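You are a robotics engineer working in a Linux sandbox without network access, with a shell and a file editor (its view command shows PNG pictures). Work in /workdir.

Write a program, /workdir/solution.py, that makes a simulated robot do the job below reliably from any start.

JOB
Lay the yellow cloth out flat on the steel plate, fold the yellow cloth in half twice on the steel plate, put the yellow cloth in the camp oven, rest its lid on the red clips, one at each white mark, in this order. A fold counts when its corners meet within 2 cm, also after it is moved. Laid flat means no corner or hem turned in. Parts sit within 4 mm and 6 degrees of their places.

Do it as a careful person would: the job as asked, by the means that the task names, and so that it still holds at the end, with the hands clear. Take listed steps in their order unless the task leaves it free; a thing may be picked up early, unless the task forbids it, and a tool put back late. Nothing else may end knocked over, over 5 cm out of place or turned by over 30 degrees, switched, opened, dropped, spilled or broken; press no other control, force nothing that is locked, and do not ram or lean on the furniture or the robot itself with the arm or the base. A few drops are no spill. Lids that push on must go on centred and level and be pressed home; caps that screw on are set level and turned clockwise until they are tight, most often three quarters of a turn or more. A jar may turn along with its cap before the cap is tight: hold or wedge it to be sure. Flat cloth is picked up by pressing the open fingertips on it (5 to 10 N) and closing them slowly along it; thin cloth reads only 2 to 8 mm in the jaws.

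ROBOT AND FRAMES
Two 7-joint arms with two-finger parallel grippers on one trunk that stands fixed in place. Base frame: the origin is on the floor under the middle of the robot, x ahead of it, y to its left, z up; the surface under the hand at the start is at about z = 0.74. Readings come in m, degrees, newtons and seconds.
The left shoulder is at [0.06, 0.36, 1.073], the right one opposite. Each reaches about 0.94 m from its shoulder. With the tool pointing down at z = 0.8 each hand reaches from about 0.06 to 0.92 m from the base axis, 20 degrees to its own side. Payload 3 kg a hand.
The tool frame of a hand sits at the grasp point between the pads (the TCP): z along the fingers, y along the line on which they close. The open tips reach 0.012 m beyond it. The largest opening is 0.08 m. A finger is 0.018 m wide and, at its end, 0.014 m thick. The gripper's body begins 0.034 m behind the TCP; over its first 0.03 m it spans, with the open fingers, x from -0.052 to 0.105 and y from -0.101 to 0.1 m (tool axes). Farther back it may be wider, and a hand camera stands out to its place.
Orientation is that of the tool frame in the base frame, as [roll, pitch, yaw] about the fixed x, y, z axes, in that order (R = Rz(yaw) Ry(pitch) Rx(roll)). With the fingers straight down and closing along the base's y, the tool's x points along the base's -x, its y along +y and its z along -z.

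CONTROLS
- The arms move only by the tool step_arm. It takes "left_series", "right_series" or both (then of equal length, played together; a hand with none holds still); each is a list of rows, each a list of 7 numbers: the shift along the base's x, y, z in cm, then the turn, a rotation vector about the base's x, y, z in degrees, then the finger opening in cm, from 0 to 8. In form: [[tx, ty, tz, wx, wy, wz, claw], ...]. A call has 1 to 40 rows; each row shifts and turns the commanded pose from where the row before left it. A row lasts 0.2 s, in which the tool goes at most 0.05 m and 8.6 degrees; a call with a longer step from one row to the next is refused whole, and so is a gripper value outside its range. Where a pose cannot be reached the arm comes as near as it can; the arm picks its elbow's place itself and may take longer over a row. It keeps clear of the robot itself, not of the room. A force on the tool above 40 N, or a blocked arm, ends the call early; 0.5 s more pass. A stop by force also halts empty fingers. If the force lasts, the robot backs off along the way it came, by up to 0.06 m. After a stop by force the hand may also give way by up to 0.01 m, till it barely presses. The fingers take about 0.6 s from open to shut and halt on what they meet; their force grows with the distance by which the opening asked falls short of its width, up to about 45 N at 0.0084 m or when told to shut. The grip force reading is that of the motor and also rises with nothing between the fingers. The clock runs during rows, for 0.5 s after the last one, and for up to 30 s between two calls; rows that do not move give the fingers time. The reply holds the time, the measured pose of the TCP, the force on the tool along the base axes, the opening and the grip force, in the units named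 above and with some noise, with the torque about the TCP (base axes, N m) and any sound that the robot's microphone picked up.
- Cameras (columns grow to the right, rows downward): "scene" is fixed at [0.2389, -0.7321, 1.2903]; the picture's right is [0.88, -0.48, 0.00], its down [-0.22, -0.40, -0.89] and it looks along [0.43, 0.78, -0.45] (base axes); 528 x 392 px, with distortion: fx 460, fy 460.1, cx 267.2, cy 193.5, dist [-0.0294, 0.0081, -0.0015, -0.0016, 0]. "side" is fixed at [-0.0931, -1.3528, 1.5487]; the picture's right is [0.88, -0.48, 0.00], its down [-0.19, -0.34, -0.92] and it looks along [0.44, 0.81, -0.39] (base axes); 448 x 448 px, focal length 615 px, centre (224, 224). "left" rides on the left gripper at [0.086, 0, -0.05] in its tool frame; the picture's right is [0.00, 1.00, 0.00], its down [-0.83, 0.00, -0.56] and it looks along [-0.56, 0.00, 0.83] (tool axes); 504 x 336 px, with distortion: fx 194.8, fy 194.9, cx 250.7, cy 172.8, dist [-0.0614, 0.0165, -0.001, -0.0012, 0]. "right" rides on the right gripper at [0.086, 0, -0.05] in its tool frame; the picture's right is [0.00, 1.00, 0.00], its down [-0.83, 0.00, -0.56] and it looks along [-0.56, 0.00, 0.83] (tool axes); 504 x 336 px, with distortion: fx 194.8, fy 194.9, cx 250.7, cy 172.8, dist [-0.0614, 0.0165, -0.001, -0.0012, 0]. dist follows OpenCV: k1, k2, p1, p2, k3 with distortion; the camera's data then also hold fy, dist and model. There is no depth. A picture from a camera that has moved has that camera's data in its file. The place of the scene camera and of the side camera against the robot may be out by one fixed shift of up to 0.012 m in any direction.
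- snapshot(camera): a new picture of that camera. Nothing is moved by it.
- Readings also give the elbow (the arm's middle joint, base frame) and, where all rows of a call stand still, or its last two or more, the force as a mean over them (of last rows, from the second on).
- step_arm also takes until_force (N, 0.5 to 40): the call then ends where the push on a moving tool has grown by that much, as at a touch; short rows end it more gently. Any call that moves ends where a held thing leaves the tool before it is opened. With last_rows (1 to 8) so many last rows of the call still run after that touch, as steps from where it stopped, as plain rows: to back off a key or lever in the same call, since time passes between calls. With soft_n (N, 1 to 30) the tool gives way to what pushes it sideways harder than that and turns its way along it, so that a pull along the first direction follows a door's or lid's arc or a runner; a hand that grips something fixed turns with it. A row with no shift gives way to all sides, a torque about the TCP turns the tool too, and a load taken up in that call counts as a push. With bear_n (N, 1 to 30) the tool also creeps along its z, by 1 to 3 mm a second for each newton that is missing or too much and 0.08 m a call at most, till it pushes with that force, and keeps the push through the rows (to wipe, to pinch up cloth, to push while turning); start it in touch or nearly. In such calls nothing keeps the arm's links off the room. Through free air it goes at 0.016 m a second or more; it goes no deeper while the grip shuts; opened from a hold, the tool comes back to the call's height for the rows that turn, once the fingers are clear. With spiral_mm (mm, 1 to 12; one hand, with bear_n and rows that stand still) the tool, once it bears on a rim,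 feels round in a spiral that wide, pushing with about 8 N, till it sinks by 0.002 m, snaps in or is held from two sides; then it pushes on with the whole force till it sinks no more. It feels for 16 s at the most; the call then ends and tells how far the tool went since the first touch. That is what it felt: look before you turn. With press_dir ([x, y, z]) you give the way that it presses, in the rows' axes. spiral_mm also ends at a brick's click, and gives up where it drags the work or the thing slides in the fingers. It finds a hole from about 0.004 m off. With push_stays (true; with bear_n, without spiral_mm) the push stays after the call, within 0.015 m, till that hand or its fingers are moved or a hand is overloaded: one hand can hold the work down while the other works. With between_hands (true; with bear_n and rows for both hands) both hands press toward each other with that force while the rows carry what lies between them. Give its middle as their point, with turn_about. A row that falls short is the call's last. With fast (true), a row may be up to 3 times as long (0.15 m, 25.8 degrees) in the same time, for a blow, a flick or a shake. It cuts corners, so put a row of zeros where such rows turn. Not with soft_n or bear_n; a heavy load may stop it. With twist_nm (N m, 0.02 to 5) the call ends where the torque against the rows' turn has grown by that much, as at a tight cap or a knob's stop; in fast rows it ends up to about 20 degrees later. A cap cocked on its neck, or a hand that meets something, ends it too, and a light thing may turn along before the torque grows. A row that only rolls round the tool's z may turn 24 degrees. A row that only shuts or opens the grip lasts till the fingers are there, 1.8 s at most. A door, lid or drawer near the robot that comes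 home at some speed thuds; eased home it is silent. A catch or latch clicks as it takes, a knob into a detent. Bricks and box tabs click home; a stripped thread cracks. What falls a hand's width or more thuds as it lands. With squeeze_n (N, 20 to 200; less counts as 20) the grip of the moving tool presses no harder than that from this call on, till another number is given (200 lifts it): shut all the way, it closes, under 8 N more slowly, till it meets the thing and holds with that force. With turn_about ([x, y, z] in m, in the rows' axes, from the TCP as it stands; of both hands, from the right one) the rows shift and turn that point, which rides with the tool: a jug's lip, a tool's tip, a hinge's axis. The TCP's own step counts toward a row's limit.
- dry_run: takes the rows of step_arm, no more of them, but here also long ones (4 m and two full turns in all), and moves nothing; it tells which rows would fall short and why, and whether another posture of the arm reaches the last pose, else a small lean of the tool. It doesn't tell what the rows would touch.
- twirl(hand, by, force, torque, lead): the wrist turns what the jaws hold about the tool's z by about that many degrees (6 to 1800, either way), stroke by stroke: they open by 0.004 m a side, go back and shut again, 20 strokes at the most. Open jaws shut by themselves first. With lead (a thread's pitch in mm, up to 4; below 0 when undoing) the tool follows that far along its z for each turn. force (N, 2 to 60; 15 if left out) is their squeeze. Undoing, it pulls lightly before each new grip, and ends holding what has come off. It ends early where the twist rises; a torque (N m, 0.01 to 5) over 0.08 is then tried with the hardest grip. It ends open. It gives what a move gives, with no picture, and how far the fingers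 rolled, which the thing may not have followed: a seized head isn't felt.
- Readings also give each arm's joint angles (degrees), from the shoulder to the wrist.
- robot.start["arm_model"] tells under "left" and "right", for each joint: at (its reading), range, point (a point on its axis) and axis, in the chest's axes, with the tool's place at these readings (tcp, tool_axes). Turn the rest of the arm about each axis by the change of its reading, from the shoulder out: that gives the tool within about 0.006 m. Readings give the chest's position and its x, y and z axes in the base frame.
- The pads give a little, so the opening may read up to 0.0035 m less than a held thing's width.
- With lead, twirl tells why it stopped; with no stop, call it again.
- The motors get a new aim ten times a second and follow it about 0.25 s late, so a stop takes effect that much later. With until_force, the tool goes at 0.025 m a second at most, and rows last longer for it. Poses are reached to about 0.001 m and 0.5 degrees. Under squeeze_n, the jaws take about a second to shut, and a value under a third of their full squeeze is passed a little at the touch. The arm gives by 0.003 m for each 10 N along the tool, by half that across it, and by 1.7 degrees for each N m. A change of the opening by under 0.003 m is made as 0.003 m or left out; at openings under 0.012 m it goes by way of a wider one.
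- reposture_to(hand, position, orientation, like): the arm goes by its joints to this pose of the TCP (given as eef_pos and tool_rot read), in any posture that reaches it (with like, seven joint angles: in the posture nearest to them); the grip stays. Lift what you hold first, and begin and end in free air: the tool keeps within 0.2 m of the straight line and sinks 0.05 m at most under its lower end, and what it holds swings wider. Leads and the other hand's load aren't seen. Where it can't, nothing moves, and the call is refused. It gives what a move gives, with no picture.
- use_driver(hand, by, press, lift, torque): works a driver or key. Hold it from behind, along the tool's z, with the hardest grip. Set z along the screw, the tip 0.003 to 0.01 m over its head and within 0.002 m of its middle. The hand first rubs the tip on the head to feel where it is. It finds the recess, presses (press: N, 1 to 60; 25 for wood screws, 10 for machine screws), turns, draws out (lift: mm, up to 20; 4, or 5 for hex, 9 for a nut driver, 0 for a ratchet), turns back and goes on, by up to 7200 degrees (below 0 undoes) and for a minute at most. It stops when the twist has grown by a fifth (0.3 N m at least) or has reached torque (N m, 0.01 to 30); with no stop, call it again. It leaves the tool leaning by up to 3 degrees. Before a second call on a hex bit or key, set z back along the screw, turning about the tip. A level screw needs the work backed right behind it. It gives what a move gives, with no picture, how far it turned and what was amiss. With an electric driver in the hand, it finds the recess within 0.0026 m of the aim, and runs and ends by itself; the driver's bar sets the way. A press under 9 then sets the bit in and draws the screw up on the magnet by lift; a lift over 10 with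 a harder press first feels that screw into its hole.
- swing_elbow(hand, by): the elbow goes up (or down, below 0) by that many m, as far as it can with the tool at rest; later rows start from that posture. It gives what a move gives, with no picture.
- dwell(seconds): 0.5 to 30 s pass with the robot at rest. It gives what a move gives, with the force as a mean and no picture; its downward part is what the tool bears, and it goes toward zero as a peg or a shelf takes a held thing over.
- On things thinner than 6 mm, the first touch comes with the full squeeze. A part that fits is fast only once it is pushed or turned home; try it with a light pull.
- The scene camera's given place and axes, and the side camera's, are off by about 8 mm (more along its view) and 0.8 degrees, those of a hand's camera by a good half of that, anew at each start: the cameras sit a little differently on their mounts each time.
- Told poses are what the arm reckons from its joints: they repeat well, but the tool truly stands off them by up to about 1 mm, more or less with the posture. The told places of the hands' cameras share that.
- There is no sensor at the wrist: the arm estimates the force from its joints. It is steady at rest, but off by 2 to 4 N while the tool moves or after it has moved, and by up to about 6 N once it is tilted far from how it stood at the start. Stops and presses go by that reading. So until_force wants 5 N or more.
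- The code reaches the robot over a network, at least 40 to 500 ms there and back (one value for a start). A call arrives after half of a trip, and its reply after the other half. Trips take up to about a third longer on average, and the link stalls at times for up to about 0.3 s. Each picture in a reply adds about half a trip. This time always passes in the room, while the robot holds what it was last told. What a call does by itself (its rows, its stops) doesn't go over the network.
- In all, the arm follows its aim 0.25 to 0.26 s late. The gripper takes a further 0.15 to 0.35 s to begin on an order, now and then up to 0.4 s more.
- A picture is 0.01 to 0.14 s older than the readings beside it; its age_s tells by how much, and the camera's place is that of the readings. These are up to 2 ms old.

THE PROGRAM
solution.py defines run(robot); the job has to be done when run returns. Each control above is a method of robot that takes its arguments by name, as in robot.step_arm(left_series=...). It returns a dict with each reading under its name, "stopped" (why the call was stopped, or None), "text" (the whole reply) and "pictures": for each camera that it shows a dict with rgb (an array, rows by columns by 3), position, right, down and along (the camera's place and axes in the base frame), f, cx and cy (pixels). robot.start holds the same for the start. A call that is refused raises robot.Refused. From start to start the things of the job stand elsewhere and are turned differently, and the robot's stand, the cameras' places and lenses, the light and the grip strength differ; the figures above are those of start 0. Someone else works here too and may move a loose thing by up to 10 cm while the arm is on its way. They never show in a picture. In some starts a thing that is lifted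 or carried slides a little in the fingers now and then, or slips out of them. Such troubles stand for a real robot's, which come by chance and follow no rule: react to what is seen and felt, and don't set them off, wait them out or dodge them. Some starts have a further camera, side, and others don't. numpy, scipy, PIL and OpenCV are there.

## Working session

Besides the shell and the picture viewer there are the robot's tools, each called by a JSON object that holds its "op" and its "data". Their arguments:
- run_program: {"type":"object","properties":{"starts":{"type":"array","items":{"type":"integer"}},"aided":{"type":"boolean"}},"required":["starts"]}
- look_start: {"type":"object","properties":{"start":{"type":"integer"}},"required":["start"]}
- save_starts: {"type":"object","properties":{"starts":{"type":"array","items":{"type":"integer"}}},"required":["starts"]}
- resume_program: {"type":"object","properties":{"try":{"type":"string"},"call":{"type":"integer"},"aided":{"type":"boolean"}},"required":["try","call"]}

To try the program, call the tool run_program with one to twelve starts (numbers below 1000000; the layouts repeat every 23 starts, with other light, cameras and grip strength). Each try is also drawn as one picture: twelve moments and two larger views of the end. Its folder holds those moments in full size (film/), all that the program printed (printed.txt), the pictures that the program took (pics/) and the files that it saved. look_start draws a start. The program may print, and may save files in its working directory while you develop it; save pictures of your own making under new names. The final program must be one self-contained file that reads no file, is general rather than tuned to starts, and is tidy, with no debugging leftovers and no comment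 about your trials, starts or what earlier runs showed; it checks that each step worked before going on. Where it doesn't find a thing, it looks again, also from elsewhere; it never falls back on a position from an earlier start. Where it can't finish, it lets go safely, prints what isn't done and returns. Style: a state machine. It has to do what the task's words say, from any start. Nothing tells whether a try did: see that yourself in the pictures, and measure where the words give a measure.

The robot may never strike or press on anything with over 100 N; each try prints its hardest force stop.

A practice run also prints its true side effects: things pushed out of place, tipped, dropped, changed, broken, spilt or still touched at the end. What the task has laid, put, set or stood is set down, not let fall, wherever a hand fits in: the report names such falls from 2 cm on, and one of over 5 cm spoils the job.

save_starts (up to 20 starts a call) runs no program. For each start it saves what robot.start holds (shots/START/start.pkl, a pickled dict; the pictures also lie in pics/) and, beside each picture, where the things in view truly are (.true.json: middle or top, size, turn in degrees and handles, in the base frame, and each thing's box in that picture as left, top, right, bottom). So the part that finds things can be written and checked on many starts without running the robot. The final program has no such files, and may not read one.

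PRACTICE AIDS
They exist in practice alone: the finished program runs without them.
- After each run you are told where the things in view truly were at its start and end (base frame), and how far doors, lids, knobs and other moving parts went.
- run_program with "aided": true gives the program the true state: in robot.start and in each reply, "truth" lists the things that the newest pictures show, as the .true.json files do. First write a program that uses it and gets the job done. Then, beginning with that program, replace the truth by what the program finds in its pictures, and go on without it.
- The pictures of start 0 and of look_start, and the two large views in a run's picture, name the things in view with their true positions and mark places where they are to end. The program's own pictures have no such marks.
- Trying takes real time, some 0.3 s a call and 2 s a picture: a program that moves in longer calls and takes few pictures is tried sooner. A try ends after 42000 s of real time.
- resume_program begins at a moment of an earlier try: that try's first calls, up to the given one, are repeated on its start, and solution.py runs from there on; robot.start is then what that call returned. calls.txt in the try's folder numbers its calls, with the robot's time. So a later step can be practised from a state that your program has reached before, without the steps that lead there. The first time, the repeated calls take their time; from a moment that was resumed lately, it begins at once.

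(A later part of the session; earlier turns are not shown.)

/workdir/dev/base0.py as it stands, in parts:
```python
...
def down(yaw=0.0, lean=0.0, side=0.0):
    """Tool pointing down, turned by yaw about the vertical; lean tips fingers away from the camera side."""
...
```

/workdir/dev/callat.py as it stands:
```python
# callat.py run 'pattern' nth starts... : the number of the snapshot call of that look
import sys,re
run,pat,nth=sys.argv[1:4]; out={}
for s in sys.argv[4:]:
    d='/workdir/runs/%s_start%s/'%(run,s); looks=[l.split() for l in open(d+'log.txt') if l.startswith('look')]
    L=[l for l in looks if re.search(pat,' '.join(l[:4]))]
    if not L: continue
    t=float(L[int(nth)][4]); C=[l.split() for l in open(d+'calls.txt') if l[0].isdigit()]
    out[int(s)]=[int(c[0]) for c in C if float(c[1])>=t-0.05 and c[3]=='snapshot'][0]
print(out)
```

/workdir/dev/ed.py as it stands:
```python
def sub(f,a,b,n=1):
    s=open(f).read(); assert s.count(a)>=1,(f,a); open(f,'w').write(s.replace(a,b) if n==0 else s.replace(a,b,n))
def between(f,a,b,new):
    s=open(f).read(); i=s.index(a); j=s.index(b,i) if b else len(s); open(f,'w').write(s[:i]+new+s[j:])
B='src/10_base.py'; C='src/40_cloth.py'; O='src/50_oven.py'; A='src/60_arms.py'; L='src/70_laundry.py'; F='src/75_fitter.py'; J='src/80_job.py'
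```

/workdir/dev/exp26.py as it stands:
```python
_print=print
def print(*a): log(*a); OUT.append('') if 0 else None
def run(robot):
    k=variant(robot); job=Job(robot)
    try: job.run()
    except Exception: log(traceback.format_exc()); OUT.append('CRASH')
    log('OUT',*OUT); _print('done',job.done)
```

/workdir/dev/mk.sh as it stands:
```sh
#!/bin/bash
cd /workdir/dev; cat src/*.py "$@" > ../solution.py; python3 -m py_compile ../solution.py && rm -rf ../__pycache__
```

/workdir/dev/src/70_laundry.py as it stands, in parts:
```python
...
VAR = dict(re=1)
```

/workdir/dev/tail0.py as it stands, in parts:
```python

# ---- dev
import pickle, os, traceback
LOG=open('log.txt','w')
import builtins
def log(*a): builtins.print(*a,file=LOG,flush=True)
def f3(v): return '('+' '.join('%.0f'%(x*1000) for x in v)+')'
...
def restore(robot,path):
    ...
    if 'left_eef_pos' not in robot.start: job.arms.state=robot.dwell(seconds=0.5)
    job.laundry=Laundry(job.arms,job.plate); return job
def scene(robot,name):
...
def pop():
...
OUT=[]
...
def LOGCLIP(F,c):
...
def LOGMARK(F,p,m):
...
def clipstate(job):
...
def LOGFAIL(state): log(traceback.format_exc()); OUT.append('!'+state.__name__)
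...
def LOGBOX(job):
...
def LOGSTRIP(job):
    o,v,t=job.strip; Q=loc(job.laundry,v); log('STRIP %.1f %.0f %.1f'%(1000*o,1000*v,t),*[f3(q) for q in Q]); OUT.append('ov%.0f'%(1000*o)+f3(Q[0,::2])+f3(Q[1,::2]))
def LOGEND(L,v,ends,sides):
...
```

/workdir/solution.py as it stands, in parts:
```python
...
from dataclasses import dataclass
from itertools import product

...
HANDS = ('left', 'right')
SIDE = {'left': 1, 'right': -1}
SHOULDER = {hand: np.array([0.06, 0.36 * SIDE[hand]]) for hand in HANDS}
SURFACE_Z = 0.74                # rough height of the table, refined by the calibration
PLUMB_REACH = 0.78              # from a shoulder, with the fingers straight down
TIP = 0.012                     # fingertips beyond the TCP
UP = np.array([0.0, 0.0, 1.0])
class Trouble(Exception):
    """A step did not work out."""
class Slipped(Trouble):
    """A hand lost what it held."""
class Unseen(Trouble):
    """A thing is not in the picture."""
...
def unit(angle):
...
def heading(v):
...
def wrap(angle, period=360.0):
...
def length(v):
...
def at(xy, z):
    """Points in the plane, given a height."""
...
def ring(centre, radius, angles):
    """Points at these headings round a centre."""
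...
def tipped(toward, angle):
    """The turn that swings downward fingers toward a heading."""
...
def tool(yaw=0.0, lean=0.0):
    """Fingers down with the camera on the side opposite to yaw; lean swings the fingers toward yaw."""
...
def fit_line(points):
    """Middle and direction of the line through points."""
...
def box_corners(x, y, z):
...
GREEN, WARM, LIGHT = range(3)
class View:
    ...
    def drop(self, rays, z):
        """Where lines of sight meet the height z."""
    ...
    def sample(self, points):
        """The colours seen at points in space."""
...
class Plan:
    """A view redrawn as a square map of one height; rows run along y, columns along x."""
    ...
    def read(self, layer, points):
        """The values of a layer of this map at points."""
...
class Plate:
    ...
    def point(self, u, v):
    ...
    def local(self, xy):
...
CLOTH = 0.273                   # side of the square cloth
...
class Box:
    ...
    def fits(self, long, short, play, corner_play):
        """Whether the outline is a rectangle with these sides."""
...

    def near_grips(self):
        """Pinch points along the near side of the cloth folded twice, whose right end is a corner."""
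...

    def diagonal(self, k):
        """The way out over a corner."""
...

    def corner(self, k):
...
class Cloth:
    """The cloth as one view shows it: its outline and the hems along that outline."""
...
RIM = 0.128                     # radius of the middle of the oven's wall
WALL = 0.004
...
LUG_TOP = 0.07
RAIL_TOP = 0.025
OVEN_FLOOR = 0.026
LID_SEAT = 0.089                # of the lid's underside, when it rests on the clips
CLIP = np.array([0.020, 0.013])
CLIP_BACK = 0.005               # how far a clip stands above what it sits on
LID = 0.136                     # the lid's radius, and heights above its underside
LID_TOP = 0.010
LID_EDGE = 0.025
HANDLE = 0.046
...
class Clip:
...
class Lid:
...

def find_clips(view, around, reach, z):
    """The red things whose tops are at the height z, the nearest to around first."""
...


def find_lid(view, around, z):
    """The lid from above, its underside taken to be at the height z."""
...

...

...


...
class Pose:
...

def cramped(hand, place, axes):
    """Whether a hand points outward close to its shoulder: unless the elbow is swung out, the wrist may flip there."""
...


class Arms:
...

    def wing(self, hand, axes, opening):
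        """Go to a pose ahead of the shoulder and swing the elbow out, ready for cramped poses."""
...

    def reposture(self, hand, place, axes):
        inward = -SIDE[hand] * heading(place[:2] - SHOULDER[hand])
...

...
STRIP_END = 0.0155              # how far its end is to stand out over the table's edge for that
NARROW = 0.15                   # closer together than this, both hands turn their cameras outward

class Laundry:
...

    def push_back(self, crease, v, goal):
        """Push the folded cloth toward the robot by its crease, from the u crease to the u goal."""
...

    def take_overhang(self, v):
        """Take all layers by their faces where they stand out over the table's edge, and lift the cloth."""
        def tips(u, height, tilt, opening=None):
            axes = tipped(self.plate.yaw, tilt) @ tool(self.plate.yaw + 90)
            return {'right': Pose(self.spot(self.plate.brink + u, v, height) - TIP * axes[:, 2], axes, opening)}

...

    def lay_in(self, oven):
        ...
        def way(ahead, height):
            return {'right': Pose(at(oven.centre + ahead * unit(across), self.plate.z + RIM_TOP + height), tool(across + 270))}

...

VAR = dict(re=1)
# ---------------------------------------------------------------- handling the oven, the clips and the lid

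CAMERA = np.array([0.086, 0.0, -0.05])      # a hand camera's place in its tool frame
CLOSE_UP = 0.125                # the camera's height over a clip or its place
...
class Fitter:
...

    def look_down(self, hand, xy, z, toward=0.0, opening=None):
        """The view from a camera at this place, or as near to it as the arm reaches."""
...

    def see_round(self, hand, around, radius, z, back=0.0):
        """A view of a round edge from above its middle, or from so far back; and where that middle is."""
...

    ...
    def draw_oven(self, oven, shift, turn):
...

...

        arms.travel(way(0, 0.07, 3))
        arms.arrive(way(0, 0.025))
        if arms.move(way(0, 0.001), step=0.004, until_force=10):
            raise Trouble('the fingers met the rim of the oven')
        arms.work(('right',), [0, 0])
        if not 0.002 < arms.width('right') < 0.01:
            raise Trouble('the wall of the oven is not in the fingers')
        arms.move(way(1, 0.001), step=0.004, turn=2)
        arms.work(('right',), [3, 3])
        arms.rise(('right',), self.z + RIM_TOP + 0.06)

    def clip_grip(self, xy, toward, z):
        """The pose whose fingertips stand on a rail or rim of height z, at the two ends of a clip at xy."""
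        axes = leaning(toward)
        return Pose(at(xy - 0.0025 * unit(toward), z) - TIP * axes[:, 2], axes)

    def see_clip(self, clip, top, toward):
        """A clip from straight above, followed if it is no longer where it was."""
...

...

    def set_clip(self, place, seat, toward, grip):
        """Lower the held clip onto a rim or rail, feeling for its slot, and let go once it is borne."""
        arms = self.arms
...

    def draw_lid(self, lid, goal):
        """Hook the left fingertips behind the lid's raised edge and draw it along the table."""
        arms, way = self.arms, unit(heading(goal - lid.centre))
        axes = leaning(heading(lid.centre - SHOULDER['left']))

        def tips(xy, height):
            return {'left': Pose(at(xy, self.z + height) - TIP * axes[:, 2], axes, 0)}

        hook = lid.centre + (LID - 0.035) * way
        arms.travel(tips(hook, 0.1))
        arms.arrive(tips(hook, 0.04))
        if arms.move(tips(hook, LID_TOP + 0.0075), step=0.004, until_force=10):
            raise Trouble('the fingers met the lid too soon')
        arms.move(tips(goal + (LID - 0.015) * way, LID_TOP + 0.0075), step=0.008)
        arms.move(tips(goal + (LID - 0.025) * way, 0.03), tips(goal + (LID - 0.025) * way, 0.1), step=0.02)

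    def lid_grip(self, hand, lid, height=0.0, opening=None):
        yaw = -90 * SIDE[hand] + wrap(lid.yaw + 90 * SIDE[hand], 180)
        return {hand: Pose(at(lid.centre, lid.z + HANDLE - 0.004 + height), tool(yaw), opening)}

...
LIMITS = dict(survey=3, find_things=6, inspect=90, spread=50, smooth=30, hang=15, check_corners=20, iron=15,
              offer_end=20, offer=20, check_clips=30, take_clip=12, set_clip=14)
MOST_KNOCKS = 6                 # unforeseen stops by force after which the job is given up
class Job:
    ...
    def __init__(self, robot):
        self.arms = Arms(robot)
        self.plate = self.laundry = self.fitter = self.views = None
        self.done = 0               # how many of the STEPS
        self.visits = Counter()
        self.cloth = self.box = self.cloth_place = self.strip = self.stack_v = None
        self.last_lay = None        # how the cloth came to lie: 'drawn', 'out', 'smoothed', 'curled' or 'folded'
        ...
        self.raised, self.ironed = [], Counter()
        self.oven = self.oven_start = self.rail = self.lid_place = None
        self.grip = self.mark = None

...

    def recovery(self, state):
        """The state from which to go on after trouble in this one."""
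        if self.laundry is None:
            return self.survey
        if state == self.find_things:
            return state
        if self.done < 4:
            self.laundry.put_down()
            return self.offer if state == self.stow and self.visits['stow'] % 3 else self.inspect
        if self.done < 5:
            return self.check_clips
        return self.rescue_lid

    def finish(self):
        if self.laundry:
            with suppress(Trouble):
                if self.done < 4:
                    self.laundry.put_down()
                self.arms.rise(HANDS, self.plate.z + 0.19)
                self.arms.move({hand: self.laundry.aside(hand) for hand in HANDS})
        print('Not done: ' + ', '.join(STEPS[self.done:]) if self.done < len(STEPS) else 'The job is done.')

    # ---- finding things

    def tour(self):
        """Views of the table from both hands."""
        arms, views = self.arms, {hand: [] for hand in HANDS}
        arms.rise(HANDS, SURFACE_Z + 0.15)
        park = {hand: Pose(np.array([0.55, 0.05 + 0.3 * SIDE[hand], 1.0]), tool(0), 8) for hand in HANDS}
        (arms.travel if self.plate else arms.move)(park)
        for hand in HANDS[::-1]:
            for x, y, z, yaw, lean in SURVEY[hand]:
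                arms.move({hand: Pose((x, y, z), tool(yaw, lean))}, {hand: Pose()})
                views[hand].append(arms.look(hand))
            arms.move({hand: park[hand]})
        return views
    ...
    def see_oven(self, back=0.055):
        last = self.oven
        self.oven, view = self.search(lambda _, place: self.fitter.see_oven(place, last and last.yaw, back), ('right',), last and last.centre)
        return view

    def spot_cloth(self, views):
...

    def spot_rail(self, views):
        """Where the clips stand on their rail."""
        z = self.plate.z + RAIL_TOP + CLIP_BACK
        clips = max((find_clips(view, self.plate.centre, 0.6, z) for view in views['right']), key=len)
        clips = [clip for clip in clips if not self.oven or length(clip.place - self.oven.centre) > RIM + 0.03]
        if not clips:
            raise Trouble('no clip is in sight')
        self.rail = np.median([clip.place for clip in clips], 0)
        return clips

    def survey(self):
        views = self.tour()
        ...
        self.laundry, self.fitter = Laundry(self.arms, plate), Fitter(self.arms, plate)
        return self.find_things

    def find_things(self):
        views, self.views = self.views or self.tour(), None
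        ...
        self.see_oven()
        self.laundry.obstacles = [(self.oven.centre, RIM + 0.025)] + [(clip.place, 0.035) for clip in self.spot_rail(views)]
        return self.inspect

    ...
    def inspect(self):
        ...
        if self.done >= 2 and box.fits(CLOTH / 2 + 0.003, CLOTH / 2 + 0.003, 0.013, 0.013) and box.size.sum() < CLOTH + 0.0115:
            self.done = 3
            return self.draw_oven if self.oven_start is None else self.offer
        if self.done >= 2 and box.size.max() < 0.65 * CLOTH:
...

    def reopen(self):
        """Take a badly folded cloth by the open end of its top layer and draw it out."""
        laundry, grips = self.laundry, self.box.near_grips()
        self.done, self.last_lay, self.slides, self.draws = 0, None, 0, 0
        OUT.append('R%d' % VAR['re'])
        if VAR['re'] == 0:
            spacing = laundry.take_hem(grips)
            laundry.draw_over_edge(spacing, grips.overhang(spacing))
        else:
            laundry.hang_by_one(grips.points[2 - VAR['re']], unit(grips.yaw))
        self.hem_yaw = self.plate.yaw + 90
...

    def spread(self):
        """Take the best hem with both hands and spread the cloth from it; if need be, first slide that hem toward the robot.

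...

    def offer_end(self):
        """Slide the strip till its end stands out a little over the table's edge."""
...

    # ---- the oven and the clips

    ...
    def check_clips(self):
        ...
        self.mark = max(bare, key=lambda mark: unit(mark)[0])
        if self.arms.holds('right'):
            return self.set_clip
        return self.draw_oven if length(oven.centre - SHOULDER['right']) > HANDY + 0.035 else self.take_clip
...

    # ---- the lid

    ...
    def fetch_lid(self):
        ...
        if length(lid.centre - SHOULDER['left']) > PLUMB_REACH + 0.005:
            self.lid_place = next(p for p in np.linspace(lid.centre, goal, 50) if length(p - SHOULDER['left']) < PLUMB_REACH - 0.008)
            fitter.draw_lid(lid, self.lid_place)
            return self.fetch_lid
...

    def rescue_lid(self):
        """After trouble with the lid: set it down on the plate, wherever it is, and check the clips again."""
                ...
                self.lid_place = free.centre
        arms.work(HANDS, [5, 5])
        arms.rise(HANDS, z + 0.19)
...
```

```bash
cd /workdir/dev; cat > e1.py <<'E'
from ed import *
# ---- oven / clip perception
sub(O,"RAIL_TOP = 0.025\n","RAIL_TOP = 0.025\nBOARD_TOP = 0.008\n")
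sub(O,"CLIP = np.array([0.020, 0.013])\nCLIP_BACK = 0.005               # how far a clip stands above what it sits on\n",
"CLIP = np.array([0.020, 0.013])\nCLIP_BACK = 0.005               # how far a clip stands above what it sits on\nCLIP_LEG = 0.015                # and how far it reaches below\nCLIP_SLOT = 0.005\n")
between(O,"def find_clips(","def find_lid(",'''def red(plan):
    return (plan.colours[..., GREEN] < -0.36) & (plan.colours[..., WARM] > 0.5)


def find_clips(view, around, reach, z):
    """The red things whose tops are at the height z, the nearest to around first."""
    plan = Plan(view, around, reach, z, 0.00025 if reach < 0.05 else 0.001)
    labels, count = ndimage.label(red(plan))
    clips = []
    for k in range(count):
        points = plan.xy[labels == k + 1]
        if 0.3 < len(points) * plan.step ** 2 / CLIP.prod() < 4:
            middle, along = fit_line(points)
            size = np.sqrt(12) * np.std((points - middle) @ np.array([along, [-along[1], along[0]]]).T, axis=0)
            yaw = heading(along) if size[0] > 1.25 * size[1] else cv2.minAreaRect(np.float32(1000 * points))[2]
            clips.append(Clip(middle, yaw, size))
    return sorted(clips, key=lambda clip: length(clip.place - around))


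def find_rail_clips(view, around, z):
    """The clips that have the wood of their board on both sides."""
    def on_board(clip):
        sides = clip.place + np.outer((-0.016, 0.016), unit(clip.yaw + 90))
        return (view.sample(at(sides, z + BOARD_TOP))[:, WARM] > 0.25).all()

    return list(filter(on_board, find_clips(view, around, 0.6, z + RAIL_TOP + CLIP_BACK)))


def clip_attitude(views, clip, z):
    """How a clip lies on a flat top: its axes across and toward its open side, chosen so that its outline fits the views."""
    plans = [Plan(view, clip.place, 0.04, z + 0.008, 0.00025) for view in views]
    half = (CLIP_BACK + CLIP_LEG) / 2
    blocks = [box_corners((-CLIP[0] / 2, CLIP[0] / 2), y, z) for y, z in (
        ((-CLIP[1] / 2, CLIP[1] / 2), (-half, CLIP_BACK - half)),
        ((-CLIP[1] / 2, -CLIP_SLOT / 2), (-half, half)), ((CLIP_SLOT / 2, CLIP[1] / 2), (-half, half)))]

    def misfit(axes):
        corners = np.array(blocks) @ np.array([np.cross(*axes), *axes])
        corners += at(clip.place, z - corners[..., 2].min())
        total = 0.0
        for view, plan in zip(views, plans):
            seen, drawn = np.float32(red(plan)), np.zeros(plan.xy.shape[:2], np.float32)
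            for block in corners:
                cells = (view.drop((block - view.place) @ view.axes, plan.z) - plan.origin) / plan.step
                cv2.fillConvexPoly(drawn, cv2.convexHull(np.int32(np.round(cells))), 1)
            drawn = ndimage.shift(drawn, np.subtract(ndimage.center_of_mass(seen), ndimage.center_of_mass(drawn)), order=1)
            total += np.sum(cv2.GaussianBlur(drawn - seen, (0, 0), 4) ** 2)
        return total

    ways = [at(unit(clip.yaw), 0), at(unit(clip.yaw + 90), 0), UP]
    attitudes = [(across, sign * mouth) for across, mouth in permutations(ways, 2) for sign in (1, -1)]
    LOGATT(attitudes, [misfit(a) for a in attitudes])
    return min(attitudes, key=misfit)


''')
sub(B,"from itertools import product","from itertools import permutations, product")
# ---- fitter
between(F,"    def look_down(","    def see_round(",'''    def viewpoint(self, hand, xy, z, toward, opening=None):
        """The pose that puts the camera at this place, or as near to it as the arm reaches."""
        arm, axes = xy - SHOULDER[hand], leaning(toward)
        camera = at(SHOULDER[hand] + arm * min(1.0, (0.89 if z < self.z + 0.24 else 0.84) / length(arm)), z)
        return Pose(camera - axes @ CAMERA, axes, opening)

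    def look_down(self, hand, xy, z, toward=0.0, opening=None):
        pose = self.viewpoint(hand, xy, z, toward, opening)
        shift = pose.place - self.arms.tcp(hand)
        if length(shift[:2]) > 0.15 or abs(shift[2]) > 0.07 or np.trace(pose.axes.T @ self.arms.axes(hand)) < 2.9:
            self.arms.fly(hand, Pose(at(pose.place, max(pose.place[2], self.z + 0.17)), pose.axes, opening))
        self.arms.arrive({hand: pose})
        return self.arms.look(hand)

''')
between(F,"        arms.travel(way(0, 0.07, 3))","    def clip_grip(",'''        arms.travel(way(0, 0.07, 3))
        arms.arrive(way(0, 0.025))
        if arms.move(way(0, 0.001), step=0.004, until_force=10):
            raise Trouble('the fingers met the rim of the oven')
        try:
            arms.work(('right',), [0, 0])
            if not 0.002 < arms.width('right') < 0.01:
                raise Trouble('the wall of the oven is not in the fingers')
            arms.move(way(1, 0.001), step=0.004, turn=2)
        finally:
            arms.work(('right',), [3, 3])
        arms.rise(('right',), self.z + RIM_TOP + 0.06)

''')
between(F,"    def see_clip(","    def set_clip(",'''    def see_clip(self, place, top, toward):
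        """A clip from straight above, followed a little way if it is not quite at this place."""
        for _ in range(3):
            view = self.look_down('right', place, top + CLOSE_UP, toward, 3.2)
            seen = [clip for clip in find_clips(view, place, 0.035, top) if clip.size[0] > CLIP[0] - 0.003]
            if not seen:
                break
            if length(seen[0].place - place) < 0.008:
                return seen[0]
            place = seen[0].place
        raise Slipped('the clip is not where it should be')

    def take_clip(self, clip, seat, toward):
        """Lift a clip by its ends off what it sits on; returns how far ahead of and above the intended grip it is held."""
        arms = self.arms
        LOGCLIP(self, clip)
        toward += wrap(clip.yaw + 90 - toward, 180)
        arms.move({'right': self.clip_grip(clip.place, toward, seat + 0.03)})
        arms.arrive({'right': self.clip_grip(clip.place, toward, seat + 0.009)}, within=0.0006, step=0.02)
        if arms.move({'right': Pose(arms.tcp('right') - 0.0078 * UP)}, step=0.003, until_force=12):
            raise Trouble('the fingers met the clip too soon')
        arms.work(('right',), [0, 0, 0])
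        self.check_clip()
        grip = arms.tcp('right') - self.clip_grip(clip.place, toward, seat).place
        arms.move({'right': Pose(arms.tcp('right') + 0.022 * UP)}, step=0.006)
        self.check_clip()
        return grip[:2] @ unit(toward), grip[2]

    def check_clip(self):
        if abs(self.arms.width('right') - CLIP[0] + 0.001) > 0.003:
            raise Slipped('the clip is not in the fingers')

    def facing(self, oven, mark):
        """The heading, inward or outward, that the right hand leans to at a mark."""
        reach = heading(ring(oven.centre, RIM, mark) - SHOULDER['right']) - 25
        return reach + wrap(mark - reach, 180)

    def see_mark(self, oven, mark):
        """Carry the held clip to a mark; returns the middle of the rim there."""
        arms, seat = self.arms, self.z + RIM_TOP
        pose = self.viewpoint('right', ring(oven.centre, RIM - 0.014, mark), seat + CLIP_BACK + CLOSE_UP, self.facing(oven, mark))
        arms.carry('right', pose)
        place = spot_mark(arms.look('right'), ring(oven.centre, RIM - WALL / 2, mark), mark, seat)
        LOGMARK(self, place, mark)
        return place

''')
sub(F,'"""Lower the held clip onto a rim or rail, feeling','"""Lower the held clip onto the rim, feeling')
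between(F,"    def draw_lid(","    def lid_grip(",'''    def draw_lid(self, lid, goal):
        """Hook the left fingertips behind the lid's raised edge and draw it along the table."""
        arms, way = self.arms, unit(heading(goal - lid.centre))
        lean = np.interp(length(lid.centre - SHOULDER['left']), (0.9, 0.95), (30, 40))
        axes = tool(heading(lid.centre - SHOULDER['left']) + 180, -lean)

        def tips(xy, height):
            return {'left': Pose(at(xy, self.z + height) - TIP * axes[:, 2], axes, 0)}

        hook, low = lid.centre + (LID - 0.029) * way, LID_TOP + 0.008
        arms.travel(tips(hook + 0.03 * way, 0.1))
        arms.arrive(tips(hook, 0.04))
        if arms.move(tips(hook, low), step=0.004, until_force=10):
            raise Trouble('the fingers met the lid too soon')
        arms.move(tips(goal + (LID - 0.015) * way, low), step=0.008)
        arms.move(tips(goal + (LID - 0.025) * way, 0.03), tips(goal + (LID - 0.025) * way, 0.1), step=0.02)

''')
# ---- arms
between(A,"    def wing(","    def reposture(",'''    def fly(self, hand, pose):
        """Travel to a pose; for a cramped one, by way of a place ahead of the shoulder where the elbow is swung out."""
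        if not cramped(hand, pose.place, pose.axes):
            return self.travel({hand: pose})
        ahead = at(SHOULDER[hand] + 0.65 * unit(-9 * SIDE[hand]), SURFACE_Z + 0.25)
        self.travel({hand: Pose(ahead, tool(180 - SIDE[hand], -30), pose.opening)})
        self.state = self.robot.swing_elbow(hand=hand, by=-0.05)
        self.move({hand: pose})

    def carry(self, hand, pose):
        """Rise to the height of a pose and go straight there; if the arm's posture does not allow that, fly."""
        try:
            self.arrive({hand: Pose(at(self.tcp(hand), max(self.tcp(hand)[2], pose.place[2])))}, {hand: pose})
        except Unreachable:
            OUT.append('FLY')
            self.fly(hand, Pose(pose.place + 0.03 * UP, pose.axes))
            self.arrive({hand: pose})

''')
sub(A,"def cramped(",'''def reach_left(hand, place, axes):
    """How much farther the wrist could stretch at this pose."""
    arm = place - 0.21 * axes[:, 2] - at(SHOULDER[hand], SHOULDER_Z)
    along = arm @ axes[:, 2]
    return 0.719 - np.hypot(along, np.sqrt(arm @ arm - along ** 2) - 0.088)


def cramped(''')
sub(B,"SURFACE_Z = 0.74 ","SHOULDER_Z = 1.073\nSURFACE_Z = 0.74 ")
E
python3 e1.py
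cat > src/77_gleaner.py <<'E'
# ---------------------------------------------------------------- getting a fallen clip back

BENCH_YAW = 135                 # of the right hand when it sets a loose clip down on the plate
SPAN = 4.2                      # the opening with which it goes for one


def filled(x, y, z):
    """Points throughout a block and its mirror image in y."""
    points = box_corners(*(np.linspace(low, high, int((high - low) / 0.008) + 2) for low, high in (x, y, z)))
    return np.vstack([points, points * (1, -1, 1)])


# Fingertips, knuckles, body and camera of a hand with that opening, in its tool frame
HAND = np.vstack([filled(*block) for block in (
    ((-0.009, 0.009), (0.021, 0.035), (-0.01, TIP)), ((-0.011, 0.011), (0.025, 0.047), (-0.034, -0.015)),
    ((-0.021, 0.021), (0.0, 0.097), (-0.1, -0.034)), ((-0.052, 0.106), (0.0, 0.018), (-0.07, -0.04)))])


class Gleaner:
    """How the right hand finds a loose clip, brings it to a free place on the plate, the bench, and stands it up."""

    def __init__(self, fitter, plate):
        self.arms, self.fitter, self.plate, self.z = fitter.arms, fitter, plate, plate.z
        self.oven = self.rail = None    # the rail as its middle and its direction

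    @property
    def bench(self):
        def cost(place):
            return 10 * max(0.0, RIM + 0.15 - length(place - self.oven.centre)) + length(place - SHOULDER['right'])

        return min((self.plate.point(u, v) for u, v in product(np.arange(-0.14, 0.1, 0.01), np.arange(-0.12, 0.12, 0.01))), key=cost)

    def beside_rail(self, points):
        """How far points lie to the side of the clips' rail; far, if they are beyond its ends."""
        middle, along = self.rail
        return np.where(np.abs((points - middle) @ along) < 0.132, np.abs((points - middle) @ (-along[1], along[0])), 1.0)

    def floor(self, points):
        """The height at which a clip lies at these points."""
        inside = np.linalg.norm(points - self.oven.centre, axis=-1) < RIM
        return self.z + np.maximum(OVEN_FLOOR * inside, BOARD_TOP * (self.beside_rail(points) < 0.022))

    def relief(self, points):
        """The height that a hand has to keep above at these points."""
        x, y = np.moveaxis(points - self.oven.centre, -1, 0)
        out, angle = np.hypot(x, y) - RIM, np.degrees(np.arctan2(y, x)) - self.oven.yaw
        parts = (RIM_TOP * (np.abs(out) < 0.0045), (RIM_TOP + CLIP_BACK) * ((np.abs(out) < 0.008) & (np.abs(wrap(angle, 72)) < 6)),
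                 LUG_TOP * ((out > 0) & (out < 0.022) & (np.abs(wrap(angle - 90, 180)) < 16)),
                 RAIL_TOP * (self.beside_rail(points) < 0.0045))
        return np.maximum(self.floor(points), self.z + np.max(parts, 0))

    def loose(self, view):
        """The clips in a view that are neither at a mark nor on the rail, each with the height of what it is on."""
        camera, level, found = view.place, self.z + 0.035, []
        for clip in find_clips(view, camera[:2], 0.3, level):
            on_rim, in_oven, on_rail, on_table = (
                camera[:2] + (clip.place - camera[:2]) * (camera[2] - self.z - height) / (camera[2] - level)
                for height in (RIM_TOP - 0.002, OVEN_FLOOR + 0.009, RAIL_TOP - 0.002, 0.009))
            out = length(on_rim - self.oven.centre) - RIM
            if abs(out) < 0.007 and clip.size.prod() > 1.4 * CLIP.prod():
                if abs(wrap(heading(on_rim - self.oven.centre) - self.oven.yaw, 72)) > 9:
                    found.append((Clip(on_rim, clip.yaw, clip.size), self.z + RIM_TOP))
            elif out < 0 or self.beside_rail(on_rail) > 0.0055:
                place = in_oven if out < 0 else on_table
                found.append((Clip(place, clip.yaw, clip.size), float(self.floor(place))))
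        return [(clip, floor) for clip, floor in found
                if length(clip.place - SHOULDER['right']) < 0.92 and self.plate.local(clip.place)[0] > self.plate.brink]

    def find(self, last):
        """A loose clip and the height of what it is on, looked for where it was last and then all round the oven."""
        centre = self.oven.centre
        for place in (last, centre, *ring(centre, RIM + 0.04, np.array([180, 120, -120, 60, -60])), self.bench):
            for clip, _ in self.loose(self.fitter.look_down('right', place, self.z + RIM_TOP + 0.2, opening=8)):
                spoke = clip.place - centre
                above = clip.place + 0.03 * np.sign(length(spoke) - RIM) * unit(heading(spoke))
                for near, floor in self.loose(self.fitter.look_down('right', above, self.z + RIM_TOP + 0.14, opening=8)):
                    if length(near.place - clip.place) < 0.025:
                        return near, floor
        raise Unseen('no loose clip is in sight')

    def on_bench(self, clip):
        return length(clip.place - self.bench) < 0.03 and abs(wrap(clip.yaw - BENCH_YAW, 90)) < 15

    def grip(self, clip, floor):
        """The best pose in which the hand has room to take a clip, and its lean; None if there is none."""
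        ticks = np.arange(-150, 151) * 0.0015
        relief = self.relief(clip.place + np.dstack(np.meshgrid(ticks, ticks, indexing='ij')))
        middle, best, found = 65 + heading(clip.place - SHOULDER['right']), 0.0, None
        for yaw, lean, roll, short in product(middle + np.arange(-150, 151, 10), range(-40, 21, 10), (0, -10, 10), (0, 0.005, -0.005)):
            axes = tipped(yaw + 90, roll) @ tool(yaw, lean)
            place = at(clip.place + short * unit(yaw), floor + 0.008) - TIP * axes[:, 2]
            worth = 2 - abs(wrap(yaw - clip.yaw, 90)) / 60 - abs(lean) / 200 - abs(roll) / 30 - abs(short) * 60
            if worth > best and reach_left('right', place, axes) > 0.008:
                points = place + HAND @ axes.T
                cells = np.int32(np.round((points[:, :2] - clip.place) / 0.0015)) + 150
                if (points[:, 2] > relief[cells[:, 0], cells[:, 1]] + 0.001).all():
                    best, found = worth, (Pose(place, axes), lean)
        return found

    def rake(self, clip):
        """Press one fingertip on a clip that lies by the oven's wall, and draw it toward the middle."""
        arms, spoke = self.arms, clip.place - self.oven.centre
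        middle = 65 + heading(clip.place - SHOULDER['right'])
        axes = tipped(heading(spoke), 38) @ tool(middle + wrap(heading(spoke) + 90 - middle, 180))
        edge = tipped(heading(spoke), 38) @ at(-0.054 * unit(heading(spoke)), -TIP)

        def way(radius, height):
            return {'right': Pose(at(ring(self.oven.centre, radius, heading(spoke)), self.z + height) - edge, axes, 8)}

        radius = min(length(spoke), RIM - 0.018)
        arms.fly('right', way(radius - 0.02, RIM_TOP + 0.06)['right'])
        arms.arrive(way(radius, OVEN_FLOOR + 0.03), within=0.001, step=0.02)
        if not arms.move(way(radius, OVEN_FLOOR + 0.007), step=0.002, until_force=5):
            raise Trouble('there is no clip under the finger')
        shift = at((0.078 - length(spoke)) * unit(heading(spoke)), 0)
        arms.move({'right': Pose(arms.tcp('right') + shift)}, step=0.003, bear_n=4, press_dir=[0, 0, -1])
        arms.rise(('right',), self.z + RIM_TOP + 0.07)

    def take(self, pose):
        arms = self.arms
        arms.fly('right', Pose(at(pose.place, self.z + 0.17), pose.axes, SPAN))
        arms.arrive({'right': Pose(pose.place + 0.022 * UP, pose.axes)}, within=0.001, step=0.02)
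        if arms.move({'right': Pose(arms.tcp('right') - 0.022 * UP)}, step=0.003, until_force=7):
            arms.move({'right': Pose(arms.tcp('right') + 0.003 * UP)})
        arms.work(('right',), [3, 2.2, 1.4, 0, 0])
        if not self.has_clip():
            raise Slipped('the loose clip is not in the fingers')

    def has_clip(self):
        return self.arms.holds('right') and self.arms.width('right') > 0.009

    def set_down(self, lean):
        """Set the held clip down on the bench, with the hand at this lean."""
        arms, axes = self.arms, tool(BENCH_YAW, lean)

        def tips(height):
            return Pose(at(self.bench, self.z + height) - TIP * axes[:, 2], axes)

        arms.carry('right', tips(0.035 if length(arms.tcp('right')[:2] - self.bench) < 0.04 else RIM_TOP + 0.04))
        arms.move({'right': tips(0.024)}, step=0.02)
        arms.move({'right': tips(0.003)}, step=0.002, until_force=6)
        arms.work(('right',), [2, 2.6, 3.2, SPAN])
        arms.rise(('right',), self.z + 0.06)

    def attitude(self, clip):
        """A clip on the bench from above and from two sides: the clip, and its axes across and toward its open side."""
        toward, z = BENCH_YAW - 180, self.z + 0.01 + CLOSE_UP
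        views = [self.fitter.look_down('right', clip.place + shift, z, toward, 8)
                 for shift in (-0.07 * unit(toward), 0.08 * unit(toward + 90), 0)]
        seen = find_clips(views[-1], clip.place, 0.04, self.z + 0.015)
        if not seen:
            raise Slipped('the clip is not on the plate')
        return seen[0], *clip_attitude(views, seen[0], self.z)

    def turn_over(self, clip, way):
        """Turn a clip on the bench over, so that its side which faces this way goes down."""
        axes = tool(way, 22)
        self.take(Pose(at(clip.place, self.z + 0.0065) - TIP * axes[:, 2], axes))
        self.set_down(-46)


E
cat > e2.py <<'E'
from ed import *
between(J,"    def spot_rail(","    def survey(",'''    def spot_rail(self, views):
        """The clips that stand on their rail."""
        clips = max((find_rail_clips(view, self.plate.centre, self.plate.z) for view in views), key=len)
        clips = [clip for clip in clips if length(clip.place - self.oven.centre) > RIM]
        if not clips:
            raise Unseen('no clip is in sight')
        self.clips_place = np.median([clip.place for clip in clips], 0)
        return clips

''')
sub(J,"        return self.find_things\n\n    def find_things","        self.gleaner = Gleaner(self.fitter, plate)\n        return self.find_things\n\n    def find_things")
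sub(J,"        self.laundry.obstacles = [(self.oven.centre, RIM + 0.025)] + [(clip.place, 0.035) for clip in self.spot_rail(views)]\n",
"""        clips = np.array([clip.place for clip in self.spot_rail(views['right'])])
        self.gleaner.rail = fit_line(clips)
        self.laundry.obstacles = [(self.oven.centre, RIM + 0.025)] + [(place, 0.035) for place in clips]
""")
sub(J,"('right',), last and last.centre)\n","('right',), last and last.centre)\n        self.gleaner.oven = self.oven\n")
sub(J,"self.plate = self.laundry = self.fitter = self.views = None","self.plate = self.laundry = self.fitter = self.gleaner = self.views = None")
sub(J,"self.oven = self.oven_start = self.rail = self.lid_place = None\n        self.grip = self.mark = None",
"self.oven = self.oven_start = self.clips_place = self.lid_place = None\n        self.grip = self.mark = self.seat = None\n        self.stray = None           # where a clip that is on neither rail nor rim was last")
between(J,"        if self.arms.holds('right'):\n            return self.set_clip","    # ---- the lid",'''        if length(oven.centre - SHOULDER['right']) > HANDY + 0.035:
            return self.draw_oven
        return self.take_clip if self.stray is None else self.find_clip

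    def take_clip(self):
        fitter, z = self.fitter, self.plate.z + RAIL_TOP

        def see(hand, place):
            return self.spot_rail([fitter.look_down(hand, place, z + 0.175, opening=8)])

        clip = min(self.search(see, ('right',), self.clips_place), key=lambda clip: clip.place[1])
        return self.lift_clip(clip, z, wrap(clip.yaw + 90, 180))

    def lift_clip(self, clip, seat, toward):
        self.grip = self.fitter.take_clip(self.fitter.see_clip(clip.place, seat + CLIP_BACK, toward), seat, toward)
        self.stray = self.seat = None
        return self.set_clip

    def set_clip(self):
        self.seat = self.fitter.see_mark(self.oven, self.mark)
        self.fitter.set_clip(self.seat, self.plate.z + RIM_TOP, self.fitter.facing(self.oven, self.mark), self.grip)
        return self.check_clip

    def check_clip(self):
        """A clip that is off its mark or askew is set anew."""
        z, toward = self.plate.z + RIM_TOP, self.fitter.facing(self.oven, self.mark)
        clip = self.fitter.see_clip(self.seat, z + CLIP_BACK, toward)
        OUT.append('/%.1f' % (1000 * length(clip.place - self.seat)))
        if length(clip.place - self.seat) > 0.003 or np.abs(clip.size - CLIP).max() > 0.003:
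            return self.lift_clip(clip, z, toward)
        self.stray = None
        return self.check_clips

    def park_clip(self):
        self.gleaner.set_down(-30)
        self.stray = self.gleaner.bench
        return self.check_clips

    def find_clip(self):
        """Look for a loose clip and bring it to the bench."""
        gleaner, last, self.stray = self.gleaner, self.stray, None
        clip, floor = gleaner.find(last)
        LOGSTRAY(self, clip, floor)
        self.stray = clip.place
        if floor == self.plate.z + RIM_TOP:
            return self.lift_clip(clip, floor, self.fitter.facing(self.oven, heading(clip.place - self.oven.centre)))
        if gleaner.on_bench(clip):
            return self.stand_clip
        grip = gleaner.grip(clip, floor)
        if grip:
            gleaner.take(grip[0])
            gleaner.set_down(grip[1])
            self.stray = gleaner.bench
            return self.stand_clip
        if length(clip.place - self.oven.centre) > RIM:
            raise Trouble('the hand has no room at the loose clip')
        OUT.append('rake')
        gleaner.rake(clip)
        return self.find_clip

    def stand_clip(self):
        """Turn the clip on the bench over till it stands on its legs."""
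        clip, across, mouth = self.gleaner.attitude(self.stray)
        self.stray = clip.place
        if mouth[2] < -0.5:
            return self.lift_clip(clip, self.plate.z + CLIP_LEG, wrap(clip.yaw + 90, 180))
        if not self.gleaner.on_bench(clip):
            return self.find_clip
        self.gleaner.turn_over(clip, heading(mouth) if mouth[2] < 0.5 else 100 + wrap(heading(across) - 100, 180))
        self.stray = self.gleaner.bench
        return self.stand_clip

''')
G='src/77_gleaner.py'
sub(G,"def attitude(self, clip):","def attitude(self, place):"); sub(G,"'right', clip.place + shift, z","'right', place + shift, z"); sub(G,"find_clips(views[-1], clip.place,","find_clips(views[-1], place,")
between(J,"    def recovery(","    # ---- finding things",'''    def recovery(self, state):
        """The state from which to go on after trouble in this one."""
        if self.laundry is None:
            return self.survey
        if state == self.find_things:
            return state
        if self.done < 4:
            self.laundry.put_down()
            return self.inspect
        if self.done > 4:
            return self.rescue_lid
        if self.gleaner.has_clip():
            return self.park_clip
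        with suppress(Trouble):
            self.arms.work(('right',), [SPAN] * 2)
        if self.stray is None and state in (self.take_clip, self.set_clip, self.check_clip, self.park_clip):
            self.stray = self.arms.tcp('right')[:2]
        return self.check_clip if state == self.set_clip and self.seat is not None else self.check_clips

    def finish(self):
        """Set down whatever is still held, take the hands away and tell how far the job got."""
        if self.laundry:
            with suppress(Trouble):
                if self.done < 4:
                    self.laundry.put_down()
                elif self.done > 4:
                    self.park_lid()
                elif self.gleaner.has_clip():
                    self.park_clip()
            with suppress(Trouble):
                self.arms.rise(HANDS, self.plate.z + 0.19)
                self.arms.move({hand: self.laundry.aside(hand) for hand in HANDS})
        print('Not done: ' + ', '.join(STEPS[self.done:]) if self.done < len(STEPS) else 'The job is done.')

''')
between(J,"    def rescue_lid(","        arms.work(HANDS, [5, 5])",'''    def park_lid(self):
        """Set the lid down on the plate, if a hand holds it."""
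        for hand in filter(self.arms.holds, HANDS):
            self.lid_place = self.handover()
            self.fitter.carry_lid(hand, Lid(self.lid_place, self.plate.yaw + 90, self.plate.z))
            self.fitter.leave_lid(hand)

    def rescue_lid(self):
        """After trouble with the lid: set it down on the plate, wherever it is, and check the clips again."""
        arms, fitter, z = self.arms, self.fitter, self.plate.z
        free = Lid(self.handover(), self.plate.yaw + 90, z)
        self.park_lid()
''')
sub(J,"""            self.lid_place = next(p for p in np.linspace(lid.centre, goal, 50) if length(p - SHOULDER['left']) < PLUMB_REACH - 0.008)
""","""            way = np.linspace(lid.centre, goal if length(lid.centre - SHOULDER['left']) < 0.92 else SHOULDER['left'], 200)
            self.lid_place = next((place for place in way if length(place - SHOULDER['left']) < PLUMB_REACH - 0.008), goal)
""")
sub(J,"offer_end=20, offer=20, check_clips=30, take_clip=12, set_clip=14)","offer_end=20, offer=20, check_clips=50, take_clip=14, set_clip=25, check_clip=25, find_clip=30, stand_clip=50)")
# ---- stow
between(J,"    def offer_end(","    # ---- the oven and the clips",'''    def stands_out(self, depth, goal):
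        """Slide the folded cloth, of this depth, toward where it stands out so far over the table's edge; if it is there, tell how it lies."""
        plate, box = self.plate, self.box
        u, v = plate.local(box.centre)
        overhang, turn = plate.brink + depth - u - box.size[0] / 2, box.yaw - plate.yaw
        if abs(overhang - goal) < 0.0035 and abs(turn) < 0.4 / depth and abs(v - STRIP_LANE) < 0.012:
            return overhang, v - np.radians(turn) * (u - plate.brink), turn
        OUT.append('o')
        self.laundry.slide(box.centre, plate.point(u + overhang - goal, STRIP_LANE), -turn)
        self.box = self.laundry.see().box()
        return None

    def offer_end(self):
        self.offered = self.stands_out(CLOTH, STRIP_END)
        return self.fold_again if self.offered else self.offer_end

    def fold_again(self):
        LOGSTRIP(self)
        self.laundry.take_end(*self.offered)
        self.laundry.fold_strip(self.offered[1])
        return self.inspect

    def offer(self):
        self.offered = self.stands_out(self.depth, STACK_END)
        return self.stow if self.offered else self.offer

    def stow(self):
        self.see_oven()
        self.laundry.take_overhang(self.offered[1])
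        self.laundry.lay_in(self.oven)
        return self.check_stowed

    def check_stowed(self):
        """The cloth has to lie on the oven's floor as the square that it was; else it is taken out again."""
        view = self.see_oven(back=0)
        self.cloth = Cloth(view, self.oven.centre, 0.16, self.plate, self.plate.z + OVEN_FLOOR + 0.003)
        self.box = box = self.cloth.box()
        LOGBOX(self)
        if box.fits(CLOTH / 2 + 0.004, CLOTH / 2 + 0.004, 0.016, 0.017) and length(box.centre - self.oven.centre) < 0.04:
            self.done = 4
            return self.check_clips
        self.done, self.last_lay, self.cloth_place = 0, None, None
        self.laundry.take_out(self.oven)
        return self.inspect

''')
sub(J,"self.cloth_place = self.strip = self.stack_v = None","self.cloth_place = self.depth = self.offered = None")
sub(J,"            self.done = 3\n","            self.done, self.depth = 3, box.size[0]\n")
between(J,"    def reopen(","    def spread(",'''    def reopen(self):
        """Take a badly folded cloth by the open end of its top layer and draw it out."""
        box = self.box
        self.done, self.last_lay, self.slides, self.draws = 0, None, 0, 0
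        OUT.append('R')
        self.laundry.hang_by_one(box.corner(2) - 0.04 * box.diagonal(2), unit(box.yaw))
        self.hem_yaw = self.plate.yaw + 90
        return self.inspect

''')
between(C,"    def near_grips(","    def diagonal(","")
sub(L,"\n\nVAR = dict(re=1)\n","\n")
sub(L,"NARROW = 0.15 ","STACK_END = 0.025               # and that of the cloth folded twice, to be taken to the oven\nHEM_SIDE = 0.025                # it is taken so far to the left of its middle, toward its four corners\nNARROW = 0.15 ")
between(L,"    def push_back(","    def take_overhang(","")
sub(L,"self.plate.brink + u, v, height) - TIP","self.plate.brink + u, v + HEM_SIDE, height) - TIP")
sub(L,"            return {'right': Pose(at(oven.centre + ahead * unit(across), self.plate.z + RIM_TOP + height), tool(across + 270))}",
"            place = oven.centre + ahead * unit(across) + HEM_SIDE * unit(across - 90)\n            return {'right': Pose(at(place, self.plate.z + RIM_TOP + height), tool(across + 270))}")
s=open(L).read().rstrip('\n')+'''

    def take_out(self, oven):
        """Pinch the cloth in the middle of the oven and put it back on the plate."""
        arms, axes = self.arms, tool(180, -15)

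        def tips(height):
            return {'right': Pose(at(oven.centre, self.plate.z + OVEN_FLOOR + height) - TIP * axes[:, 2], axes, 4)}

        arms.travel(tips(0.13))
        arms.move(tips(0.012), step=0.005, until_force=10)
        arms.work(('right',), [4] * 5, bear_n=7)
        with suppress(Slipped):
            arms.work(('right',), np.arange(3.5, -0.1, -0.5), bear_n=7)
        arms.shut(('right',), bear_n=7)
        arms.rise(('right',), self.plate.z + RIM_TOP + 0.2)
        self.put_down()


'''
open(L,'w').write(s)
sub('tail0.py','# ---- dev\n','# ---- dev\nVAR={}\n')
sub('tail0.py','o,v,t=job.strip','o,v,t=job.offered')
sub('tail0.py',"job.laundry=Laundry(job.arms,job.plate); return job","job.laundry=Laundry(job.arms,job.plate); job.fitter=Fitter(job.arms,job.plate); job.gleaner=Gleaner(job.fitter,job.plate); return job")
open('tail0.py','a').write('''def LOGATT(A,m):
    k=np.argsort(m)[:3]; nm=lambda v:'U' if v[2]>0.5 else 'D' if v[2]<-0.5 else '%.0f'%heading(v)
    t=' '.join('%s/%s:%.0f'%(nm(A[i][0]),nm(A[i][1]),m[i]) for i in k); log('ATT',t); OUT.append('A'+t.split()[0])
def LOGSTRAY(job,c,floor):
    t=min([t for t in job.arms.truth if t['name']=='rim clip'] or [None],key=lambda t:t and length(t['centre'][:2]-c.place))
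    OUT.append('S r%.0f'%(1000*length(c.place-job.oven.centre)))
    if t: log('stray',f3(c.place),'%.3f'%floor,np.round(1000*(c.place-t['centre'][:2]),1),'%.1f'%wrap(c.yaw-t['yaw'],90),np.round(1000*c.size,1),t['centre'],t['tilt'])
''')
E
python3 e2.py; ./mk.sh tail0.py exp26.py; python3 undefined.py ../solution.py; grep -h "^Box" ../runs/134_start20[0-9]/log.txt | tail -0; grep -h -A1 "look .* check_stowed" ../runs/134_start2*/log.txt | head -0; grep -h -A6 "look .* check_stowed" ../runs/134_start2*/log.txt | grep -A1 Box | tr -d '\n' | sed 's/Box/\n/g; s/array//g; s/0\.\([0-9][0-9][0-9]\)[0-9]*/\1/g; s/  */ /g' | cut -c1-170
```

```text
undefined set()
unused {'NP', 'scene', 'handpic', 'clipstate', 'restore'}

(centre=([ 780, -274]), yaw=np.float64(14.733010030925426), size=([139, 137]), side_gaps=([002, 002, 001, 002]), corner_gaps=([0. , 0. , 000, 0. ])) 700.4 r(686 -275 984)
(centre=([ 787, -247]), yaw=np.float64(18.64458934427535), size=([139, 131]), side_gaps=([002, 002, 002, 002]), corner_gaps=([0. , 0. , 004, 000])) 676.4 r(694 -240 989) 
(centre=([ 795, -232]), yaw=np.float64(17.904428410707865), size=([138 , 135]), side_gaps=([003, 003, 001, 001]), corner_gaps=([001, 0. , 002, 0. ])) 792.0 r(701 -230 987
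(centre=([ 786, -302]), yaw=np.float64(14.31777998142032), size=([139, 133]), side_gaps=([002, 003, 002 , 001]), corner_gaps=([0. , 0. , 001, 0. ])) 528.9 r(694 -300 985)
(centre=([ 782, -201]), yaw=np.float64(2084), size=([138, 135]), side_gaps=([002, 002, 001, 001]), corner_gaps=([001, 0. , 0. , 0. ])) 582.3 r(685 -203 987) q71/-75/37 y1
(centre=([ 789, -251 ]), yaw=np.float64(13.140383092662717), size=([138, 134]), side_gaps=([002, 002, 002, 001]), corner_gaps=([001, 0. , 001, 0. ])) 568.6 r(687 -235 987
(centre=([ 799, -278]), yaw=np.float64(14.95327524121864), size=([138, 136]), side_gaps=([002, 001, 001, 001]), corner_gaps=([000, 0. , 0. , 0. ])) 505.9 r(705 -280 990) 
(centre=([ 791, -210]), yaw=np.float64(2554), size=([138, 135]), side_gaps=([002, 002, 001, 001 ]), corner_gaps=([000, 0. , 000 , 0. ])) 562.4 r(696 -209 988) q69/-75/37 
(centre=([ 799, -281]), yaw=np.float64(16.73291690167638), size=([138 , 136]), side_gaps=([001, 002, 001, 002]), corner_gaps=([0. , 0. , 001, 001])) 886.1 r(704 -280 986)
(centre=([ 800, -288]), yaw=np.float64(15.560851784480796), size=([139, 136 ]), side_gaps=([001, 003, 001, 002]), corner_gaps=([0. , 0. , 001, 001])) 716.1 r(707 -288 989
(centre=([ 791, -199]), yaw=np.float64(17.872928424611562), size=([138, 136]), side_gaps=([001, 001 , 002, 001]), corner_gaps=([0. , 002, 001, 001])) 728.7 r(693 -193 990
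(centre=([ 786 , -271]), yaw=np.float64(16.561126589347186), size=([139, 137]), side_gaps=([001, 002, 002, 003]), corner_gaps=([0. , 0. , 001, 0. ])) 773.4 r(693 -270 983
```

```bash
cd /workdir/dev; sed -i 's/box.fits(CLOTH \/ 2 + 0.004, CLOTH \/ 2 + 0.004, 0.016, 0.017)/box.fits(CLOTH \/ 2, CLOTH \/ 2, 0.016, 0.017)/' src/80_job.py
cat > exp45.py <<'E'
def run(robot):
    V=pop(); job=restore(robot,V['run']); job.done=4; VAR.update(V); arms=job.arms; z=job.plate.z; drops=list(V.get('drops',[]))
    job.see_oven(); job.oven_start=job.oven
    view=job.fitter.look_down('right',np.array([0.6,-0.22]),z+0.2,opening=8); job.gleaner.rail=fit_line(np.array([c.place for c in job.spot_rail([view])]))
    state=job.check_clips; prev=None
    try:
        for _ in range(V.get('n',90)):
            job.visits[state.__name__]+=1; TAG[0]=state.__name__
            try:
                if state==job.set_clip and prev==job.take_clip and drops:
                    r,a,lean=drops.pop(0); prev=None; OUT.append('| D%d,%d'%(r,a))
                    arms.carry('right',Pose(at(ring(job.oven.centre,r/1000,a),z+RIM_TOP+0.045),tool(180,lean))); arms.work(('right',),[4,4,4]); raise Slipped('drop')
                prev=state; state=state()
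            except Trouble as t: LOGFAIL(state); print(t); state=job.recovery(state)
            if not state or state.__name__ in V.get('stop',('fetch_lid',)) or arms.knocks>2: break
        OUT.append(clipstate(job))
    except Exception: log(traceback.format_exc()); OUT.append('CRASH')
    log('OUT',*OUT); _print(*OUT)
E
./mk.sh tail0.py exp45.py; python3 callat.py 134 check_stowed 1 200 201 203 204 207 208 209
cat > queue.txt <<'E'
dict(run='134_start200',drops=[(230,120,-10),(105,30,-20),(165,-140,-40),(100,200,0),(30,0,-30)])
E
```

```text
Traceback (most recent call last):
  File "/workdir/dev/callat.py", line 8, in <module>
    t=float(L[int(nth)][4]); C=[l.split() for l in open(d+'calls.txt') if l[0].isdigit()]
            ~^^^^^^^^^^
IndexError: list index out of range
```

```bash
cd /workdir/dev; python3 callat.py 134 check_stowed 0 200 201 203 204 207 208 209; grep -h "look .* check_stowed" ../runs/134_start200/log.txt | cut -c1-60
```

```text
{200: 376, 201: 413, 203: 302, 204: 328, 207: 314, 208: 505, 209: 404}
look 36 check_stowed right 698.7 (739 -361 769)(740 -357 773
```

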